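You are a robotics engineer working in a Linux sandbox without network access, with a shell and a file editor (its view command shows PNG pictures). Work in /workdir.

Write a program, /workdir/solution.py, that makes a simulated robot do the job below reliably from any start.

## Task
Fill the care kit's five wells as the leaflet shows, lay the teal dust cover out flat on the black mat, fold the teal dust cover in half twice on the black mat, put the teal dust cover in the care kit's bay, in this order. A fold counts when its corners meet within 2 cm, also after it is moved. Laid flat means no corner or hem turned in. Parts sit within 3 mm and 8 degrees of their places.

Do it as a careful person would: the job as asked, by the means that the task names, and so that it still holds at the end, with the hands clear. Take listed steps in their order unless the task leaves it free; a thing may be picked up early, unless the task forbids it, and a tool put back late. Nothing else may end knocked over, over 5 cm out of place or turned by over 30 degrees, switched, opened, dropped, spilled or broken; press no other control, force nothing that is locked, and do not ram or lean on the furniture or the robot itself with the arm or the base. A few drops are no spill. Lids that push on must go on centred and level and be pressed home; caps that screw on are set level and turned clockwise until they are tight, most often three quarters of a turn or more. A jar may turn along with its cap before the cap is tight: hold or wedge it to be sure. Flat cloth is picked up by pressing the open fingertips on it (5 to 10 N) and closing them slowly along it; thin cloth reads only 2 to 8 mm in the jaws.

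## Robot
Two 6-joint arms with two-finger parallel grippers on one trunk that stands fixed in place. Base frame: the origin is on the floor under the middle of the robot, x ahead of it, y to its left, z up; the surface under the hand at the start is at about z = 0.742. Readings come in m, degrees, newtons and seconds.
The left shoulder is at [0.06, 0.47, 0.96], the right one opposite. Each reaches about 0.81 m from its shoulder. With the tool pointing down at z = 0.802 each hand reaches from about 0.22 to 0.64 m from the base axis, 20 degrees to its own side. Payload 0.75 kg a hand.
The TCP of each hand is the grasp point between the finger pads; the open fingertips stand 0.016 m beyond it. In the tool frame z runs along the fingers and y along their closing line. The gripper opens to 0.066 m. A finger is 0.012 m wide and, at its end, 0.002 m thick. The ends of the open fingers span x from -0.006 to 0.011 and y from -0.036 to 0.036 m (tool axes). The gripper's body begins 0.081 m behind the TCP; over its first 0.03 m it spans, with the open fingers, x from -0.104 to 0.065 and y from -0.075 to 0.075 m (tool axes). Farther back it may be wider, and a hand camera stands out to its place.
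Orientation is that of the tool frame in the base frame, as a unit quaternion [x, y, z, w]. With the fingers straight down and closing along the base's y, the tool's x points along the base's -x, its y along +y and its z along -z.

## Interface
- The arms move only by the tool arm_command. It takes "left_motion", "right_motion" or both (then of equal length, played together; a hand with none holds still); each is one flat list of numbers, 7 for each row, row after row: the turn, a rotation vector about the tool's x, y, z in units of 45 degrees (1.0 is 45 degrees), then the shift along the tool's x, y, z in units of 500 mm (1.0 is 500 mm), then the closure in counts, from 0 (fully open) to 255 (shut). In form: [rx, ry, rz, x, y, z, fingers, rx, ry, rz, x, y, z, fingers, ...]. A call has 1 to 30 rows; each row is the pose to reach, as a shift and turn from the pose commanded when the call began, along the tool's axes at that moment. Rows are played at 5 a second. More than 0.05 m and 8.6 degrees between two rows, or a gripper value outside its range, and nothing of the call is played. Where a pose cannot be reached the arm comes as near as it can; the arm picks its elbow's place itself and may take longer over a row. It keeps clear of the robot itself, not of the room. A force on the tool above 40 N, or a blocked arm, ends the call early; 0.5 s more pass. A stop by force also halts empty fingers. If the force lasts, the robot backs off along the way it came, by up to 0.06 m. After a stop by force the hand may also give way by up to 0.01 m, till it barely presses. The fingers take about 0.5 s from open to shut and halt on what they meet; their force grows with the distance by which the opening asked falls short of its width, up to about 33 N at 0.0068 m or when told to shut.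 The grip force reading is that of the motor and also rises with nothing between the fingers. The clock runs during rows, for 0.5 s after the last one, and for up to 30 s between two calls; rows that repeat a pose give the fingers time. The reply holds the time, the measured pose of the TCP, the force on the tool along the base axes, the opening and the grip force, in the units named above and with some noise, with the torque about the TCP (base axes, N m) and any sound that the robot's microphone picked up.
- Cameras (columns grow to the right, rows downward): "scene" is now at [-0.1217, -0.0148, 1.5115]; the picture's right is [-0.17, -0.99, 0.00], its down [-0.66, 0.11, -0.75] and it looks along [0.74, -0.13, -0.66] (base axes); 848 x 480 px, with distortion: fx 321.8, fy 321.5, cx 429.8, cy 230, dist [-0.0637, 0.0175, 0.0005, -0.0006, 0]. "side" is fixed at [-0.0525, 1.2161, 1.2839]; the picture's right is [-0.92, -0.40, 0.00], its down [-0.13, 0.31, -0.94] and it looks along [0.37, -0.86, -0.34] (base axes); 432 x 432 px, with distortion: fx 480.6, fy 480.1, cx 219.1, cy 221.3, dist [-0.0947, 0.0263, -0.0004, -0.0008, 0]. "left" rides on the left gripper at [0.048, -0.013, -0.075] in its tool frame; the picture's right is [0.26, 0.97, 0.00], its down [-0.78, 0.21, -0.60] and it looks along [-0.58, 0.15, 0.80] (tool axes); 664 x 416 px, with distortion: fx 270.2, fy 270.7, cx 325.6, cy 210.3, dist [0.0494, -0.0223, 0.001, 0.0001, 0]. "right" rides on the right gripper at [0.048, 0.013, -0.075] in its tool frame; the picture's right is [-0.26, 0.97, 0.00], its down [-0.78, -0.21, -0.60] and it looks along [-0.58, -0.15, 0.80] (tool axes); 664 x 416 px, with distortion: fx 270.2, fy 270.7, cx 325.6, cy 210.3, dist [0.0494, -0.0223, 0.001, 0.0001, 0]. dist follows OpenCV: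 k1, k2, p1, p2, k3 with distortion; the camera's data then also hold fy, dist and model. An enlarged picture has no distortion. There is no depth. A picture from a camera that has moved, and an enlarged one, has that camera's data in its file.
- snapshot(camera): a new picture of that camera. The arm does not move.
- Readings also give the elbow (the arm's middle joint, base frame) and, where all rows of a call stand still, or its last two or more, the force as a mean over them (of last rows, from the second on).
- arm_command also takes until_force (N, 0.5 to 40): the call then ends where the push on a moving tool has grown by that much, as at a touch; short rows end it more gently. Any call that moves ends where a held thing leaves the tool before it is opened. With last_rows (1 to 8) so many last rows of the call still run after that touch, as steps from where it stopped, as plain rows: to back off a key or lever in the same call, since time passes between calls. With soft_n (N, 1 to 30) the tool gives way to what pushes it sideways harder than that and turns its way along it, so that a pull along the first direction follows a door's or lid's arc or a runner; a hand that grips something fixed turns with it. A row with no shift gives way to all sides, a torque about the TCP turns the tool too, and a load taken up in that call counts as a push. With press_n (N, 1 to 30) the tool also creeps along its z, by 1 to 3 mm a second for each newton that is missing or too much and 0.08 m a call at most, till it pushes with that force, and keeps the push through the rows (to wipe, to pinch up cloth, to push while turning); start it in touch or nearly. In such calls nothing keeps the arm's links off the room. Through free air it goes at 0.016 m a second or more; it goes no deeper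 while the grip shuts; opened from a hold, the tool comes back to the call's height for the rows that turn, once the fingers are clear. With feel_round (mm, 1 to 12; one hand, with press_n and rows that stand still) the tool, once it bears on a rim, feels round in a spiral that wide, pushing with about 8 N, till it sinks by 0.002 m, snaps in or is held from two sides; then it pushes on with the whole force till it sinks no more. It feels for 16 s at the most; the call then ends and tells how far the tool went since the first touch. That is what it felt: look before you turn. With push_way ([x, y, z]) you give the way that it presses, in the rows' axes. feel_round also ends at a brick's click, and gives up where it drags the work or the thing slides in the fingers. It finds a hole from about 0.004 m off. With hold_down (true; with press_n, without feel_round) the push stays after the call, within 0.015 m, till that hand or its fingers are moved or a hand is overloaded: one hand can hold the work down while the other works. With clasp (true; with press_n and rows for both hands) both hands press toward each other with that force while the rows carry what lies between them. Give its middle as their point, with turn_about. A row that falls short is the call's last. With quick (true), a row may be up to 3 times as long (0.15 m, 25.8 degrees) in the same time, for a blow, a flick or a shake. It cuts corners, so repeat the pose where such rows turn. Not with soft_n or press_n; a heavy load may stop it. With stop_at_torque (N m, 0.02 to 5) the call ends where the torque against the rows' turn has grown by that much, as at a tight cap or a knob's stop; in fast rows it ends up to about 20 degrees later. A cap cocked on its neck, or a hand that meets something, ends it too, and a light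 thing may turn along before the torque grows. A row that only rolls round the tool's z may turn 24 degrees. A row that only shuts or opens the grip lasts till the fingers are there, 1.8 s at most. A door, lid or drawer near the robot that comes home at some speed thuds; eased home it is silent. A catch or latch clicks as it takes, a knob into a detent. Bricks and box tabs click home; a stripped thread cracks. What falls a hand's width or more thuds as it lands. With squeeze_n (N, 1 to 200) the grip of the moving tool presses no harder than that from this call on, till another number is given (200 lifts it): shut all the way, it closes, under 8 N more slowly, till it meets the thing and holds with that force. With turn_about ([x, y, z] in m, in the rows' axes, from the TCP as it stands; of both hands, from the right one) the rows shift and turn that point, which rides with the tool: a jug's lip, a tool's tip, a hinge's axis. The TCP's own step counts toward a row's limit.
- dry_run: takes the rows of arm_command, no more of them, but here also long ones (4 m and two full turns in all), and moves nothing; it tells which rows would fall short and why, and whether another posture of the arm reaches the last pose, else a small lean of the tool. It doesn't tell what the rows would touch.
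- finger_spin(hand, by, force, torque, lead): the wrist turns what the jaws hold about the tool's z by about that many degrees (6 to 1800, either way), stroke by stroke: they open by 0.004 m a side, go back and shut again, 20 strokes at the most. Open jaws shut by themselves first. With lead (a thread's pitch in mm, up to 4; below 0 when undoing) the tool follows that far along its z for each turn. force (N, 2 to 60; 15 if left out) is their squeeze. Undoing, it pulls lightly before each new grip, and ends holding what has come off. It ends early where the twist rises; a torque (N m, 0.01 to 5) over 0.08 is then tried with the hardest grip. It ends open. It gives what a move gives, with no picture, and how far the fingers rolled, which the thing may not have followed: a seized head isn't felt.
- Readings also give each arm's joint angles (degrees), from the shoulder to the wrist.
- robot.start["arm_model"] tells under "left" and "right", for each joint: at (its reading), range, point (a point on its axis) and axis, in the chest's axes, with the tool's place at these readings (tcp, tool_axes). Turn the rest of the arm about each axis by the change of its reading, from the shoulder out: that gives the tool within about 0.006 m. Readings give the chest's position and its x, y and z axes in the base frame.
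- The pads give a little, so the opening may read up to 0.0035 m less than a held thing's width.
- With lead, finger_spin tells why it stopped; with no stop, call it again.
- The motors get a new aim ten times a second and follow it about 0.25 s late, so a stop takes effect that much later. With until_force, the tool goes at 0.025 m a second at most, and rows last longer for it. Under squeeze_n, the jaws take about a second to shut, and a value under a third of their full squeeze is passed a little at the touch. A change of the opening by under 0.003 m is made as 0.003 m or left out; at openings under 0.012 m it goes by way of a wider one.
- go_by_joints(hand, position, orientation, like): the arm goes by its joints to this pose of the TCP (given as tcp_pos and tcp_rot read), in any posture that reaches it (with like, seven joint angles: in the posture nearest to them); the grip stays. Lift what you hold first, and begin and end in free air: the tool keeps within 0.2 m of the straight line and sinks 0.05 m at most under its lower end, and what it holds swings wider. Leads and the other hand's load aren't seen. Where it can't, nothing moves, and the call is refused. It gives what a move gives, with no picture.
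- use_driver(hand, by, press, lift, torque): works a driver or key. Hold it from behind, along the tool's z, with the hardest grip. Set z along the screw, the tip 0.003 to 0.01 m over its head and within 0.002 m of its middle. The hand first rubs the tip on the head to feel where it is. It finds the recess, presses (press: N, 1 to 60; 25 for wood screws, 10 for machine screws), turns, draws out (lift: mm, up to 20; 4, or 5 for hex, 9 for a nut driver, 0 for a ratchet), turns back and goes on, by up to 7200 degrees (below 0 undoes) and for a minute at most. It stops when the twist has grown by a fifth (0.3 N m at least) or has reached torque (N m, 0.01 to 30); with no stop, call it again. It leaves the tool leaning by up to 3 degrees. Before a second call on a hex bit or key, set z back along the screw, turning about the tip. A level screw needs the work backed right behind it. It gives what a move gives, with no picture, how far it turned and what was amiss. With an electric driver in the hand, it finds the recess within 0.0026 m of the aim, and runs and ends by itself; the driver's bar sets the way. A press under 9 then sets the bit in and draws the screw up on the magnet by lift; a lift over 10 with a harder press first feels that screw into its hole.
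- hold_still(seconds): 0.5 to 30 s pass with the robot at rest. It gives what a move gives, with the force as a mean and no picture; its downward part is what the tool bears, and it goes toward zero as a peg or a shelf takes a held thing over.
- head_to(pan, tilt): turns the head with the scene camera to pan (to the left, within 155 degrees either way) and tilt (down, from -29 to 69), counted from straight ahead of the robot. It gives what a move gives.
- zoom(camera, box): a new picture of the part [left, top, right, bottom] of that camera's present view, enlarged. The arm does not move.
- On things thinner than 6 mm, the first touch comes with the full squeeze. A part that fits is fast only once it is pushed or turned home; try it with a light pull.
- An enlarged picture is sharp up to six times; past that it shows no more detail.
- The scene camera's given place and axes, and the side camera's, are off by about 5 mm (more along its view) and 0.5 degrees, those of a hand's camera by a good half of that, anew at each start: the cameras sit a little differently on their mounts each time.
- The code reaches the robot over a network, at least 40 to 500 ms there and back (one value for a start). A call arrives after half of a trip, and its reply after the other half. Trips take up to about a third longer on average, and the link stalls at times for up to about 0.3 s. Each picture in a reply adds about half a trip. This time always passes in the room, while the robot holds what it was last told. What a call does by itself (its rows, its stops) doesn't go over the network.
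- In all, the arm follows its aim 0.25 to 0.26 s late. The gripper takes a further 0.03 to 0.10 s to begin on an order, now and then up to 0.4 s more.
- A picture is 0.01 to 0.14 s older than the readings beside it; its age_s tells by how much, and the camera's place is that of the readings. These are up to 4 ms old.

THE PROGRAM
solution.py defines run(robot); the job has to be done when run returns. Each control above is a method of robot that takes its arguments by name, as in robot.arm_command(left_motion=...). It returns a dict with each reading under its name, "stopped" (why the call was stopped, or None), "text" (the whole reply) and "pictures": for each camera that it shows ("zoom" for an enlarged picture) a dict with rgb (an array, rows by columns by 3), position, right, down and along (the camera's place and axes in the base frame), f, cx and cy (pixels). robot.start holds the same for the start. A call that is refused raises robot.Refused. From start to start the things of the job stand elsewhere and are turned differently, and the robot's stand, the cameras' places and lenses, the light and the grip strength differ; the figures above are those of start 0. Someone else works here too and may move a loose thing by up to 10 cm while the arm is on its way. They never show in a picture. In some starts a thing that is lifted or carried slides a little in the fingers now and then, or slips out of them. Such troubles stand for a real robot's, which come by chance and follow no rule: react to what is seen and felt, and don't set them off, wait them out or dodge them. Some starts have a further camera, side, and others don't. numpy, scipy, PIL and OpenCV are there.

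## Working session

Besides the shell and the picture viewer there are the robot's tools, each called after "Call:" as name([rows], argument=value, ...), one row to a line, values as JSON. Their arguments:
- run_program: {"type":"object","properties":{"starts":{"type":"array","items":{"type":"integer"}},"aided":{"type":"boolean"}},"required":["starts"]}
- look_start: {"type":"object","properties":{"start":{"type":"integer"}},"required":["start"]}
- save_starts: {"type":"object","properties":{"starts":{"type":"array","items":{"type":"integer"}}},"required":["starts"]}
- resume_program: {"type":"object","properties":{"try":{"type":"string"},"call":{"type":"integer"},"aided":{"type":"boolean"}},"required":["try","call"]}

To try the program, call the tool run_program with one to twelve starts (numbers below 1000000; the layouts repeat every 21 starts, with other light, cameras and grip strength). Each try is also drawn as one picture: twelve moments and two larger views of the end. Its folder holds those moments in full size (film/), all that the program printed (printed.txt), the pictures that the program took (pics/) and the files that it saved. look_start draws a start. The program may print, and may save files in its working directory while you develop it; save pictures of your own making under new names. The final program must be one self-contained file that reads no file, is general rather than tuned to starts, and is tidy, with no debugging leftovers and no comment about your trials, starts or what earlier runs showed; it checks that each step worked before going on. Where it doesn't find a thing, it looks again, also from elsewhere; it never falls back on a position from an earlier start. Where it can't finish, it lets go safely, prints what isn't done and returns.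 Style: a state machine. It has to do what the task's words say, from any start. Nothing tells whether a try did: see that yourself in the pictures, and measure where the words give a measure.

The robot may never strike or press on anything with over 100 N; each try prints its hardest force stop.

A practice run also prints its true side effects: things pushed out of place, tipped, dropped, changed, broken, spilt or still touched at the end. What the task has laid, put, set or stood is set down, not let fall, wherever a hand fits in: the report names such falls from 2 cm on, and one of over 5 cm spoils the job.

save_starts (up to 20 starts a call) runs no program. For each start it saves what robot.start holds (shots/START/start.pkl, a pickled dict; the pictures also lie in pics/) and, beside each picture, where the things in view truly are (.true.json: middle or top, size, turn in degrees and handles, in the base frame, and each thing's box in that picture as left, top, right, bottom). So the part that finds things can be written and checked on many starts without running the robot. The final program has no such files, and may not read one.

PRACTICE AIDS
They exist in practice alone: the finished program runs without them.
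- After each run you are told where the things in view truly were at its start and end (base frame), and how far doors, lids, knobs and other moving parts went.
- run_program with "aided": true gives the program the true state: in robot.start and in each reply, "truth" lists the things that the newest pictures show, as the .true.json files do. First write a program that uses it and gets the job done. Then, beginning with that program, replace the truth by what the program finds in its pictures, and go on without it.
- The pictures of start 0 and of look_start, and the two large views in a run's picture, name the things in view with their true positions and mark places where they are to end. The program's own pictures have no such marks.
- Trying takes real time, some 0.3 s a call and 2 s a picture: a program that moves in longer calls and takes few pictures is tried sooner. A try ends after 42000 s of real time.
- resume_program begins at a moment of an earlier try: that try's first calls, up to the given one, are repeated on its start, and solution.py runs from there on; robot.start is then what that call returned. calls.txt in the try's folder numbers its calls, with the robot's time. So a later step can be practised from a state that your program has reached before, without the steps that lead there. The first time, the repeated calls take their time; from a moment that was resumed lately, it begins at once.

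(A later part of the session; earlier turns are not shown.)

```bash
cd /workdir/dev && cat p8b_spread.py && sed -n 1,60p p8a_items.py
```

```text
    # ------------------------------------------------------------ spreading the cloth

    def see_cloth(self, tag):
        for grow in ((0.04, 0.08), (0.2, 0.45)):
            camera = self.rig.enlarge(at(self.mat.place((MAT_HALF + grow) * [[-1, -1], [1, -1], [1, 1], [-1, 1]]), MAT_Z))
            self.cloth = find_cloth(camera)
            hook("see", self, camera, tag)
            if self.cloth is not None and (self.holder or not self.cloth.cut_off):
                break
        if self.cloth is None:
            raise Trouble("the dust cover is not in sight")
        return self.cloth

    def lies_flat(self, cloth, slack):
        """True if the silhouette is the whole rectangle, on the mat and with corners no blunter than the slack."""
        if cloth.area < 0.985 * CLOTH.prod():
            return False
        corners, tips = cloth.hem_corners(), cloth.corners()
        sides = length(corners - np.roll(corners, -1, 0)) - np.tile(CLOTH, 2)
        blunt = ((corners - tips) * unit(corners - cloth.centre)).sum(1)
        print("flat?", round(cloth.area / CLOTH.prod(), 3), sides.round(3), blunt.round(3), abs(self.mat.local(tips)).max(0).round(3))
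        return sides.min() > -0.025 and blunt.max() < slack and (abs(self.mat.local(tips)) < MAT_HALF).all()

    def inspect(self):
        self.holder = None
        self.park()
        cloth = self.see_cloth("inspect")
        if self.lies_flat(cloth, 0.0115 if self.ironed else 0.022):
            return "fold_once" if self.ironed else "smooth"
        self.ironed = False
        self.rounds += 1
        hems = cloth.long_hems()
        print("hems", [round(hem[0], 2) for hem in hems])
        for doubt, *tips in hems:
            pinches = doubt < min(1.5, hems[0][0] + 0.12) and self.lays < 5 and self.plan_pair(cloth, tips)
            if pinches:
                self.lays += 1
                if not self.take(pinches):
                    return "inspect"
                self.span = HEM_SPAN
                return "lay_out"
        self.lays = 0
        return "pick_up"

    def plan_pair(self, cloth, tips):
        """Pinches for the left and the right hand at these two tips, or None."""
        pinches = {}
        for name, tip, other in zip(HANDS, tips, tips[::-1]):
            pinches[name] = plan_tip_pinch(self.rig[name], cloth, tip, self.blocks, other.point)
        if None in pinches.values():
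            return None
        gap = between_hands(*(plan.pose() for plan in pinches.values()))
        return pinches if gap > 0.02 else None

    def take(self, pinches):
        """Pinches the cloth; unless every hand gets hold of it, they all put it down again."""
        if len(pinch(self.rig, pinches, self.blocks)) == len(pinches):
            self.missed = []
            return True
        print("a pinch missed the dust cover")
        self.missed += [plan.point for plan in pinches.values()]
        self.put_down(pinches)
        return False

    def put_down(self, names):
        rig = self.rig
        held = [name for name in names if holds(rig[name])]
        if held:
            rig.move({name: [leaned(rig[name], at(rig[name].tip, MAT_Z + 0.012), rig[name].pose[1], 0.585)] for name in held}, 0.1)
        let_go(rig, dict.fromkeys(names, np.zeros(2)))

    def pick_up(self):
        """Takes the tip that looks most like a corner."""
        cloth, options = self.cloth, []
        for tip, name in itertools.product(cloth.tips, HANDS):
            plan = plan_tip_pinch(self.rig[name], cloth, tip, self.blocks)
            if plan:
                missed = sum(length(point - plan.point) < 0.03 for point in self.missed)
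                options.append((max(tip.angle, 100) / 20 + 10 * tip.clutter + 0.3 * plan.cost + missed, name, plan))
        if not options:
            raise Trouble("no hand can pinch the dust cover where it lies")
        _, name, plan = min(options, key=lambda option: option[0])
        if not self.take({name: plan}):
            return "inspect"
        self.holder = name
        return "trail"

    def trail(self):
        """Lets the cloth hang from one hand and trails it over the mat: what hung lowest is a corner."""
        rig, name = self.rig, self.holder
        arm, side, middle = rig[name], SIDE[name], self.mat.centre
        spot, direction = np.array([middle[0] - 0.1, np.clip(-0.11 * side, middle[1] - 0.17, middle[1] + 0.17)]), way(72 * side)
        azimuth, tip = azimuth_of(arm.pose[1]), arm.tip
        place = arm.shoulder[:2] + way(arm.bearing(tip)) * np.clip(length(tip[:2] - arm.shoulder[:2]), 0.36, 0.66)
        carry(rig, {name: [upright(arm, at((tip[:2] + place) / 2, max(tip[2], 0.88)), azimuth), upright(arm, at(place, 1.03), azimuth),
                           upright(arm, at((place + spot) / 2, 1.16), azimuth), upright(arm, at(spot, 1.27), arm.bearing(spot))]}, 0.18)
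        rig.wait(1.0)
        carry(rig, {name: [upright(arm, at(spot + direction * out, z), arm.bearing(spot))
                           for out, z in ((0.1, 1.2), (0.22, 1.09), (0.33, 0.99), (0.44, 0.95))]})
        self.direction = direction
        return "take_tail"

    def tail_of(self, cloth):
        tip = min(cloth.tips, key=lambda tip: tip.point @ self.direction)
        outermost = cloth.points[np.argmin(cloth.points @ self.direction)]
        return tip if (tip.point - outermost) @ self.direction < 0.015 else cloth.tip_at(outermost)

    def take_tail(self):
        """The other hand takes the end that trailed last; if it cannot, that end is to be picked up afresh."""
        rig, other = self.rig, OTHER[self.holder]
        for _ in range(3):
            cloth = self.see_cloth("tail")
            tail = self.tail_of(cloth)
            print("tail", tail, "reach", length(at(tail.point, MAT_Z) - rig[self.holder].tip))
            plan = plan_tip_pinch(rig[other], cloth, tail, self.blocks, rig[self.holder].tip)
            if plan is None or between_hands(plan.pose(), rig[self.holder].pose) < 0.03:
                break
            if pinch(rig, {other: plan}, self.blocks):
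                self.span = DIAGONAL_SPAN
                return "lay_out"
            let_go(rig, {other: -self.direction})
            self.park([other])
        self.heap(tail.point + 0.28 * self.direction)
        return "inspect"

    def heap(self, place):
        """Sets what the holding hand has down on the mat."""
        name, self.holder = self.holder, None
        arm = self.rig[name]
        place = self.mat.place(np.clip(self.mat.local(place), 0.07 - MAT_HALF, MAT_HALF - 0.07))
        carry(self.rig, {name: [upright(arm, at(place, MAT_Z + 0.04), azimuth_of(arm.pose[1]))]}, 0.16)
        let_go(self.rig, {name: np.zeros(2)}, 0.04)

    def carry_pair(self, steps, speed=0.13):
        """Both hands, pointing toward each other, through steps of (x, y, z, distance between them, dip)."""
        carry(self.rig, {name: [pointing_in(self.rig[name], [x, y + SIDE[name] * apart / 2, z], dip, -90)
                                for x, y, z, apart, dip in steps] for name in HANDS}, speed)

    def lay_out(self):
        """Draws the cloth taut between the hands, lets it down before the table, and trails it over the edge onto the mat.

        Held by a long hem, it lands flat; held by opposite corners, it lands with a long hem on top.
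        """
        rig, (x, y) = self.rig, self.mat.centre + [np.interp(self.mat.centre[1], [-0.18, -0.1], [-0.012, 0]), self.span / 2 - 0.206]
        left, right = (rig[name].tip for name in HANDS)
        middle, apart = (left + right) / 2, min(length(left - right), self.span - 0.01)
        self.carry_pair([(middle[0] / 2 + 0.19, (middle[1] + y) / 2, 0.99, apart, 75), (x - 0.13, y, 1.1, apart, 65),
                         (x - 0.21, y, 1.1, apart, 62)])
        while apart < self.span:
            apart = min(apart + 0.02, self.span)
            self.carry_pair([(x - 0.21, y, 1.1, apart, 62)], 0.05)
            reached = length(rig["left"].tip - rig["right"].tip)
            print("   stretch", round(apart, 3), round(reached, 4), rig["left"].force, rig["right"].force)
            if reached < apart - 0.006:
                apart = reached - 0.005
                break
        self.carry_pair([(x - 0.275, y, 1.08, apart, 62), (x - 0.275, y, 1.01, apart, 62)])
        hook("hung", self)
        short = 0.0 if self.span == HEM_SPAN else 0.04
        self.carry_pair([(x + ahead - short * share, y, z, apart, dip) for ahead, z, dip, share in (
            (-0.18, 0.95, 60, 0.15), (-0.08, 0.865, 60, 0.4), (0.02, 0.8, 60, 0.7), (0.07, 0.77, 58, 0.9),
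            (0.097, 0.757, 58, 1), (0.106, 0.752, 58, 1))], 0.11)
        hook("laid", self)
        draw_out(rig, HANDS)
        return "inspect"

    def smooth(self):
        """Strokes out the four corners, which curl where they were pinched."""
        corners, self.ironed = self.cloth.hem_corners(), True
        for pair in (corners[1:3], corners[[0, 3]]):
            iron(self.rig, {name: plan_stroke(self.rig, name, corner, unit(np.sign(corner - self.cloth.centre) * [1.2, 1.0]),
                                              0.052, 1, self.blocks) for name, corner in zip(HANDS, pair)}, self.blocks)
        return "inspect"


# ---------------------------------------------------------------- the job

STRIP_TURN = 12.0  # the strip lies so far off the x axis that only its near corners overhang the table
STRIP_ASIDE, OVERHANG, INSET = 0.152, 0.033, 0.026
# Laying the strip: how far the crease has still to go, and its height.
DRAPE = ((0.2, 0.16), (0.19, 0.143), (0.16, 0.127), (0.115, 0.105), (0.065, 0.072), (0.024, 0.034), (0.007, 0.013), (0.0, 0.007))
# Reaching under the overhanging corners: distance along the table's edge, from it, and height.
REACH_UNDER = ((0.055, 0.023, 0.02), (0.055, 0.023, -0.02), (0.0, 0.023, -0.02), (0.0, 0.014, -0.005), (0.0, 0.003, 0.002))
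# Turning the strip's near half over: way along the strip, height, and share of the half turn.
RAISING = ((0.01, 0.035, 0.03), (0.015, 0.11, 0.2), (0.002, 0.245, 0.36))
LANDING = ((-0.174, 0.17, 0.55), (-0.124, 0.125, 0.68), (-0.074, 0.078, 0.81), (-0.039, 0.042, 0.92), (-0.018, 0.019, 1.0),
           (0.0, 0.009, 1.0))
# Trailing the packet into the bay: place to the left of the bay's middle, and height.
INTO_BAY = ((0.17, 0.075), (-0.03, 0.075), (-0.07, 0.053), (-0.088, 0.03), (-0.094, 0.013))


class Job:
    def __init__(self, robot):
        self.rig = Rig(robot)
        self.mat = None
        self.blocks = []
        self.holder = None
        self.lays = self.rounds = 0
        self.span = None
        self.cloth = None
        self.missed = []
        self.kit, self.leaflet, self.heap_block = None, [], []
        self.places, self.packed, self.tries = {}, set(), collections.Counter()
        self.number = self.move = self.load = self.direction = None
        self.turner = self.along = self.out = self.tail = None
        self.ironed = False

    def rest_pose(self, name):
        arm = self.rig[name]
        bearing = SIDE[name] * 30
        return at(arm.shoulder[:2] + 0.28 * way(bearing), 1.06), attitude(bearing)

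    def survey(self):
        rig = self.rig
        for name in HANDS:
            rig.jump(name, rig[name].posture(*self.rest_pose(name)))
        for pan, tilt in ((0, 48), (-15, 44), (15, 44), (0, 56)):
            rig.turn_head(pan, tilt)
            mat = find_mat(rig.look("scene"))
            if mat is None:
                continue
            camera = rig.enlarge(at(mat.outline(0.04), MAT_Z))
            fitted = fit_head(camera, mat)
            if fitted is not None:
                true, self.mat = fitted
                rig.head_turn, rig.head_shift = camera.axes.T @ true.axes, (true.pos - camera.pos) @ camera.axes
                rig.head = rig.head.placed(true.axes, true.pos)
                return "calibrate"
        raise Trouble("the black mat is not in sight")

    def calibrate(self):
        rig = self.rig
        for name in HANDS:
            arm, cameras = rig[name], []
```

```bash
cd /workdir/dev && cat p6_cloth.py p7_stroke.py
```

```text
# ---------------------------------------------------------------- seeing the cloth

CLOTH = np.array([0.30, 0.44])  # along x and y, once it is laid out
STRIP, PACKET = CLOTH / [2, 1], CLOTH / 2
HEM_SPAN, DIAGONAL_SPAN = 0.422, 0.485  # between two pinches, when the cloth is taut
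CLOTH_Z = MAT_Z + 0.0012

Tip = collections.namedtuple("Tip", "point inward angle clutter")


def teal(camera):
    """Mask of the cloth's colour."""
    red, green, blue = cv2.split(cv2.GaussianBlur(camera.rgb.astype(np.float32), (0, 0), 0.8))
    cyan = np.minimum(green, blue)
    return (cyan - red > 0.24 * cyan + 4) & (abs(green - blue) < 0.55 * (np.maximum(green, blue) - red))


def dark_lines(camera, mask):
    """The thin shadows that hems and folds throw on the cloth below them, from 0 to 1."""
    value = cv2.GaussianBlur(np.log(camera.rgb[..., 1:].astype(np.float32).mean(2) + 3), (0, 0), 1.0)
    xx, yy, xy = (cv2.Sobel(value, -1, dx, dy, ksize=3) / 4 for dx, dy in ((2, 0), (0, 2), (1, 1)))
    ridge = (xx + yy) / 2 + np.hypot((xx - yy) / 2, xy)
    within = cv2.erode(mask.astype(np.uint8), np.ones((5, 5), np.uint8)) > 0
    grain = max(float(np.median(ridge[within])), 0.002) if within.any() else 1.0
    return cv2.dilate(np.clip(ridge / (3 * grain) - 1, 0, 1) * within, np.ones((3, 3), np.uint8))


class Outline:
    """The cloth's silhouette and the lines within it, laid onto the mat's plane."""

    def __init__(self, camera, contour, z):
        self.cut_off = bool(((contour < 2) | (contour > camera.size - 3)).any())
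        points = camera.ground(ndimage.gaussian_filter1d(contour, 1.0, axis=0, mode="wrap"), z)[:, :2]
        if cv2.contourArea(points.astype(np.float32), True) < 0:
            points = points[::-1]
        closed = np.vstack([points, points[:1]])
        run = np.r_[0, np.cumsum(length(np.diff(closed, axis=0)))]
        marks = np.arange(0, run[-1], 0.001)
        self.points = np.c_[np.interp(marks, run, closed[:, 0]), np.interp(marks, run, closed[:, 1])]
        self.area = cv2.contourArea(points.astype(np.float32))
        self.grid = Grid(points.min(0) - 0.06, points.max(0) + 0.06, 0.001)
        self.mask = self.grid.fill(points)
        self.centre = self.grid.xy[self.mask].mean(0)
        self.depth = self.grid.cell * (ndimage.distance_transform_edt(self.mask) - ndimage.distance_transform_edt(~self.mask))
        seen = cv2.fillPoly(np.zeros(camera.rgb.shape[:2], np.uint8), [contour.astype(np.int32)], 1)
        self.lines = self.grid.view(camera, z, dark_lines(camera, seen))
        self.tips = self.find_tips()

    def inside(self, xy):
        """How far inside the silhouette these points lie; below zero outside."""
        return self.grid.read(self.depth, xy, -0.06, 1)

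    def find_tips(self):
        """The places where the silhouette comes to a point."""
        def opening_angle(reach):
            ahead, behind = (np.roll(self.points, k, 0) - self.points for k in (-reach, reach))
            angle = np.arctan2((normal_of(ahead) * behind).sum(1), (ahead * behind).sum(1)) % (2 * np.pi)
            return np.degrees(angle), unit(unit(ahead) + unit(behind))

        wide, inward = opening_angle(25)
        angle = 0.6 * wide + 0.4 * opening_angle(8)[0]
        tips = []
        for i in np.flatnonzero((angle == ndimage.minimum_filter1d(angle, 51, mode="wrap")) & (angle < 150)):
            near = self.mask & (length(self.grid.xy - self.points[i]) < 0.035)
            tips.append(Tip(self.points[i], inward[i], angle[i], float(self.lines[near].mean()) if near.any() else 1.0))
        return tips

    def hem_between(self, start, end):
        """The likeliest hem from one point to another: the share of it that shows, and its length."""
        along, offsets = np.linspace(start, end, int(length(end - start) / 0.004)), np.arange(-0.06, 0.0601, 0.002)
        step = length(along[1] - along[0])
        places = along[:, None] + offsets[:, None] * normal_of(unit(end - start))
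        shows = np.maximum(self.grid.read(self.lines, places, 0.0, 1), abs(self.inside(places)) < 0.003)
        moves = np.arange(-2, 3)
        detour = 2 * (np.hypot(1, moves * 0.002 / step) - 1)
        cost, origins = abs(offsets) * 1000, []
        for row in shows[1:]:
            options = np.array([np.roll(np.r_[cost, [1e3] * 2], move)[:-2] for move in moves]) + detour[:, None]
            origins.append(moves[options.argmin(0)])
            cost = options.min(0) + 1 - row
        path = [int(np.argmin(cost + abs(offsets) * 1000))]
        for origin in reversed(origins):
            path.append(path[-1] - origin[path[-1]])
        path = np.array(path[::-1])
        rise = np.diff(ndimage.gaussian_filter1d(offsets[path], 2, mode="nearest"))
        return float(shows[np.arange(len(path)), path].mean()), float(np.hypot(step, rise).sum())

    def long_hems(self):
        """Pairs of tips that look like the ends of a long hem, as (doubt, left tip, right tip), best first."""
        found = []
        for one, two in itertools.combinations([tip for tip in self.tips if tip.angle < 135], 2):
            if CLOTH[1] - 0.09 < length(one.point - two.point) < CLOTH[1] + 0.025:
                share, span = self.hem_between(one.point, two.point)
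                ends = sum(2 * tip.clutter + max(0.0, tip.angle - 100) / 100 for tip in (one, two))
                far_side = (one.point[0] + two.point[0]) / 2 > self.centre[0] + 0.02
                doubt = 4 * (1 - share) + 20 * max(0.0, abs(span - CLOTH[1] + 0.005) - 0.01) + ends + 0.3 * far_side
                found.append((doubt, *sorted((one, two), key=lambda tip: -tip.point[1])))
        return sorted(found, key=lambda hem: hem[0])

    def box(self):
        """Corners of the tightest rectangle: near left, far left, far right, near right."""
        corners = cv2.boxPoints(cv2.minAreaRect(self.points.astype(np.float32))).astype(float)
        return corners[[np.argmax(corners @ way(direction)) for direction in (135, 45, -45, -135)]]

    def rectangle(self):
        """Middle of the tightest rectangle, the direction of its long sides, and its width and length."""
        middle, sides, turn = cv2.minAreaRect(self.points.astype(np.float32))
        return np.array(middle), way(turn if sides[0] > sides[1] else turn + 90), np.sort(sides)

    def edge(self, point, direction):
        """Where the silhouette ends along the direction, near this point."""
        steps = np.arange(-0.05, 0.05, 0.0005)
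        within = steps[self.inside(point + steps[:, None] * direction) > 0]
        if not len(within):
            raise Trouble("the dust cover does not lie as it should")
        return point + direction * within.max()

    def corners(self):
        """The silhouette's outermost points toward the corners of its box."""
        box = self.box()
        outward = unit(box - np.roll(box, 1, 0)) + unit(box - np.roll(box, -1, 0))
        return self.points[np.argmax(self.points @ outward.T, 0)]

    def hem_corners(self):
        """The corners as the hems near them point to them; a curled tip does not mislead here."""
        box = self.box()
        ways = np.stack([unit(box - np.roll(box, turn, 0)) for turn in (1, -1)], 1)
        return np.array([sum(out * (self.edge(corner - 0.055 * other, out) @ out) for out, other in (pair, pair[::-1]))
                         for corner, pair in zip(self.corners(), ways)])

    def outer_corner(self, near, along, out):
        """Where the outermost of the stacked hems meet, near this point; along and out are their outward ways."""
        end = self.edge(near - 0.04 * out, along) @ along
        flank = self.points[(abs(self.points @ along - end + 0.012) < 0.02) & (abs((self.points - near) @ out) < 0.06)]
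        if not len(flank):
            raise Trouble("the dust cover does not lie as it should")
        return along * end + out * (flank @ out).max()

    def tip_at(self, point):
        near = self.grid.xy[self.mask & (length(self.grid.xy - point) < 0.035)]
        return Tip(point, unit(near.mean(0) - point), 360 * len(near) * self.grid.cell ** 2 / (math.pi * 0.035 ** 2), 0.0)

    def bite(self, spot, jaw_way, widest):
        """Middle and opening of jaws that close through the spot: astride the cloth, or else across its nearer edge."""
        steps, direction = np.arange(-0.06, 0.0601, 0.001), way(jaw_way)
        lines = spot + steps[:, None, None] * direction + np.array([[-0.006], [0.0], [0.006]]) * normal_of(direction)
        free = (self.inside(lines) < 0).all(1)
        low, high = max(steps[free & (steps < 0)], default=-0.06), min(steps[free & (steps > 0)], default=0.06)
        if high - low < 0.052:
            return spot + direction * (low + high) / 2, min(high - low + 0.018, 0.064)
        edge, sign = (low, 1) if -low < high else (high, -1)
        return spot + direction * (edge + sign * (widest / 2 - 0.007)), widest


def find_cloth(camera, z=CLOTH_Z):
    mask = cv2.morphologyEx(teal(camera).astype(np.uint8), cv2.MORPH_OPEN, np.ones((2, 2), np.uint8))
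    mask = cv2.morphologyEx(mask, cv2.MORPH_CLOSE, np.ones((3, 3), np.uint8))
    contours = [c[:, 0].astype(float) for c in cv2.findContours(mask, cv2.RETR_EXTERNAL, cv2.CHAIN_APPROX_NONE)[0]
                if len(c) > 20]
    contours = [c for c in contours if (camera.ray(c)[:, 2] < -0.2).all() and camera.ground(c, z)[:, 0].min() < 0.8]
    if not contours:
        return None
    outline = Outline(camera, max(contours, key=lambda c: cv2.contourArea(c.astype(np.float32))), z)
    return outline if outline.area > 0.003 else None


class Stroke:
    """One finger pins the layers down, by bite inside a corner, while the other sweeps along the way out to its tip."""

    def __init__(self, arm, corner, out, bite, layers, steepest, still, tilt):
        self.arm, self.corner, self.out, self.bite = arm, corner, out, bite
        self.steepest, self.still, self.tilt = math.radians(steepest), still, tilt
        self.pin, self.pile = corner - bite * out, min(LAYER * layers, 0.007)
        self.azimuth, self.widest = heading(out) + 90 * still, min(bite + 0.011, 0.062)

    def pose(self, opening, sweeping=0.0, rise=0.0):
        """The pose at this opening, with the sweeping finger so high above the mat, or as near to that as it comes."""
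        bank = float(np.clip(math.atan2(self.pile - sweeping, max(opening, 0.004)), -self.steepest, self.steepest))
        height = self.pile - opening * math.sin(bank) / 2 + 0.002 * abs(math.sin(bank))
        height += 0.005 * abs(math.sin(math.radians(self.tilt))) + rise
        return tip_pose(at(self.pin + self.out * opening * math.cos(bank) / 2, MAT_Z + height),
                        attitude(self.azimuth, self.tilt, self.still * math.degrees(bank)))

    def carried(self, spot, height, turn):
        """The pose with the shut fingers at this spot, turned by so much and as upright as the reach allows."""
        return leaned(self.arm, at(spot, MAT_Z + height), attitude(self.azimuth + turn), 0.58)


def plan_stroke(rig, name, corner, out, bite, layers, blocks, onward=None):
    """The best stroke for this hand at the corner; onward gives the poses that it must then be able to go through."""
    arm, options, bank = rig[name], [], min(6 * layers, 24)
    for off, share, still, tilt in itertools.product(range(-32, 33, 8), (1, 0.75, 0.5), (1, -1), range(-48, 49, 4)):
        stroke = Stroke(arm, corner, way(heading(out) + off), bite, layers, share * bank, still, tilt)
        swing = wrap(stroke.azimuth - arm.bearing(corner))
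        if abs(swing) < 165 and arm.stretch(*stroke.pose(0.0)) < 0.588:
            poses = [stroke.pose(opening) for opening in (stroke.widest, 0.015, 0.0)]
            stretch = max(arm.stretch(*pose) for pose in poses)
            cost = (off / 14) ** 2 + 4 * (1 - share) + (tilt / 25) ** 2 + (swing / 80) ** 2 + 80 * max(stretch - 0.57, 0)
            options += [(cost, stroke, poses)] * bool(stretch < 0.588)
    for bend, (_, stroke, poses) in itertools.product((0.5, 0.3), sorted(options, key=lambda option: option[0])):
        if any(hand_gap(pose, opening, blocks) < 0.004 or least_gap([DECK], pose[0] + BODY_POINTS @ pose[1].T) < 0.02
               for pose, opening in zip(poses, (stroke.widest, 0.015, 0.0))):
            continue
        postures = [arm.posture(*pose) for pose in poses]
        if all(q is not None and abs(q[5]) < 2.88 and q[4] > bend and forearm_gap(arm, q, blocks) > 0.01 for q in postures):
            try:
                if onward is not None:
                    rig.trace({name: onward(stroke)}, 0.2, 60, {name: postures[-1]})
                return stroke
            except Trouble:
                continue
    raise Trouble(f"the {name} hand cannot work at the corner at {np.round(corner, 3)}")


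def play_strokes(rig, strokes, keys):
    """Takes the hands through keys of (rows to get there, share of the widest opening, the sweeping finger's
    height over the pinning one or None for on the mat, height of both, force)."""
    tracks, shares = {}, []
    for name, stroke in strokes.items():
        arm, postures = rig[name], [rig[name].q]
        marks = np.array([(share, 0.0 if over is None else stroke.pile + over, *rest) for _, share, over, *rest in keys])
        steps = np.vstack([np.linspace(a, b, key[0] + 1)[1:] for a, b, key in zip(marks, marks[1:], keys[1:])])
        for share, sweeping, rise, _ in steps:
            q = arm.solve(*stroke.pose(share * stroke.widest, sweeping, rise), postures[-1])
            postures.append(postures[-1] if q is None else q)
        tracks[name], shares = rig.aims(name, postures), steps[:, 0]
        for row, q, (share, _, _, force) in zip(tracks[name], postures[1:], steps):
            pos, _, points, ways = arm.chain(q)
            row[:6] -= force * Arm.jacobian(pos, points, ways)[2] / STIFFNESS
            row[6] = counts(share * stroke.widest)
    done = 0
    while done < len(shares) and not rig.send({name: track[done:] for name, track in tracks.items()}):
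        reached = np.mean([rig[name].opening / stroke.widest for name, stroke in strokes.items()])
        done = max(done + 3, int(np.argmin(abs(shares - reached))))


def scoop(rig, stroke, blocks, least):
    """Sweeps the jaws shut along the mat until they hold cloth of at least this thickness; False if they never do."""
    name, strokes = stroke.arm.name, {stroke.arm.name: stroke}
    travel(rig, {name: stroke.pose(stroke.widest, 0.0, 0.03)}, blocks, stroke.widest)
    play_strokes(rig, strokes, [(0, 1, None, 0.03, 0), (5, 1, None, 0, 0), (1, 1, None, 0, PRESS)])
    for _ in range(3):
        hook("stroke", rig, strokes, "down")
        play_strokes(rig, strokes, [(0, 1, None, 0, PRESS), (14, 0, None, 0, 0.7 * PRESS)])
        rig.jaws([name], 0.0)
        hook("stroke", rig, strokes, "shut")
        if stroke.arm.opening > least:
            return True
        play_strokes(rig, strokes, [(0, 0, 0, 0, 3), (6, 1, 0.008, 0, 4), (2, 1, None, 0, PRESS)])
    return False


def iron(rig, strokes, blocks):
    """Pins the cloth with shut fingers and opens them, so that one strokes the corner out flat."""
    travel(rig, {name: stroke.pose(0.0, stroke.pile, 0.04) for name, stroke in strokes.items()}, blocks, 0.0, 0.8)
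    play_strokes(rig, strokes, [(0, 0, 0, 0.04, 0), (5, 0, 0, 0, 0), (1, 0, 0, 0, PRESS)])
    play_strokes(rig, strokes, [(0, 0, 0, 0, PRESS), (3, 0.3, 0.003, 0, PRESS), (7, 1, 0.003, 0, PRESS)])
    rig.move({name: [stroke.pose(stroke.widest, stroke.pile, 0.045)] for name, stroke in strokes.items()}, 0.08)
    hook("stroke", rig, strokes, "ironed")
```

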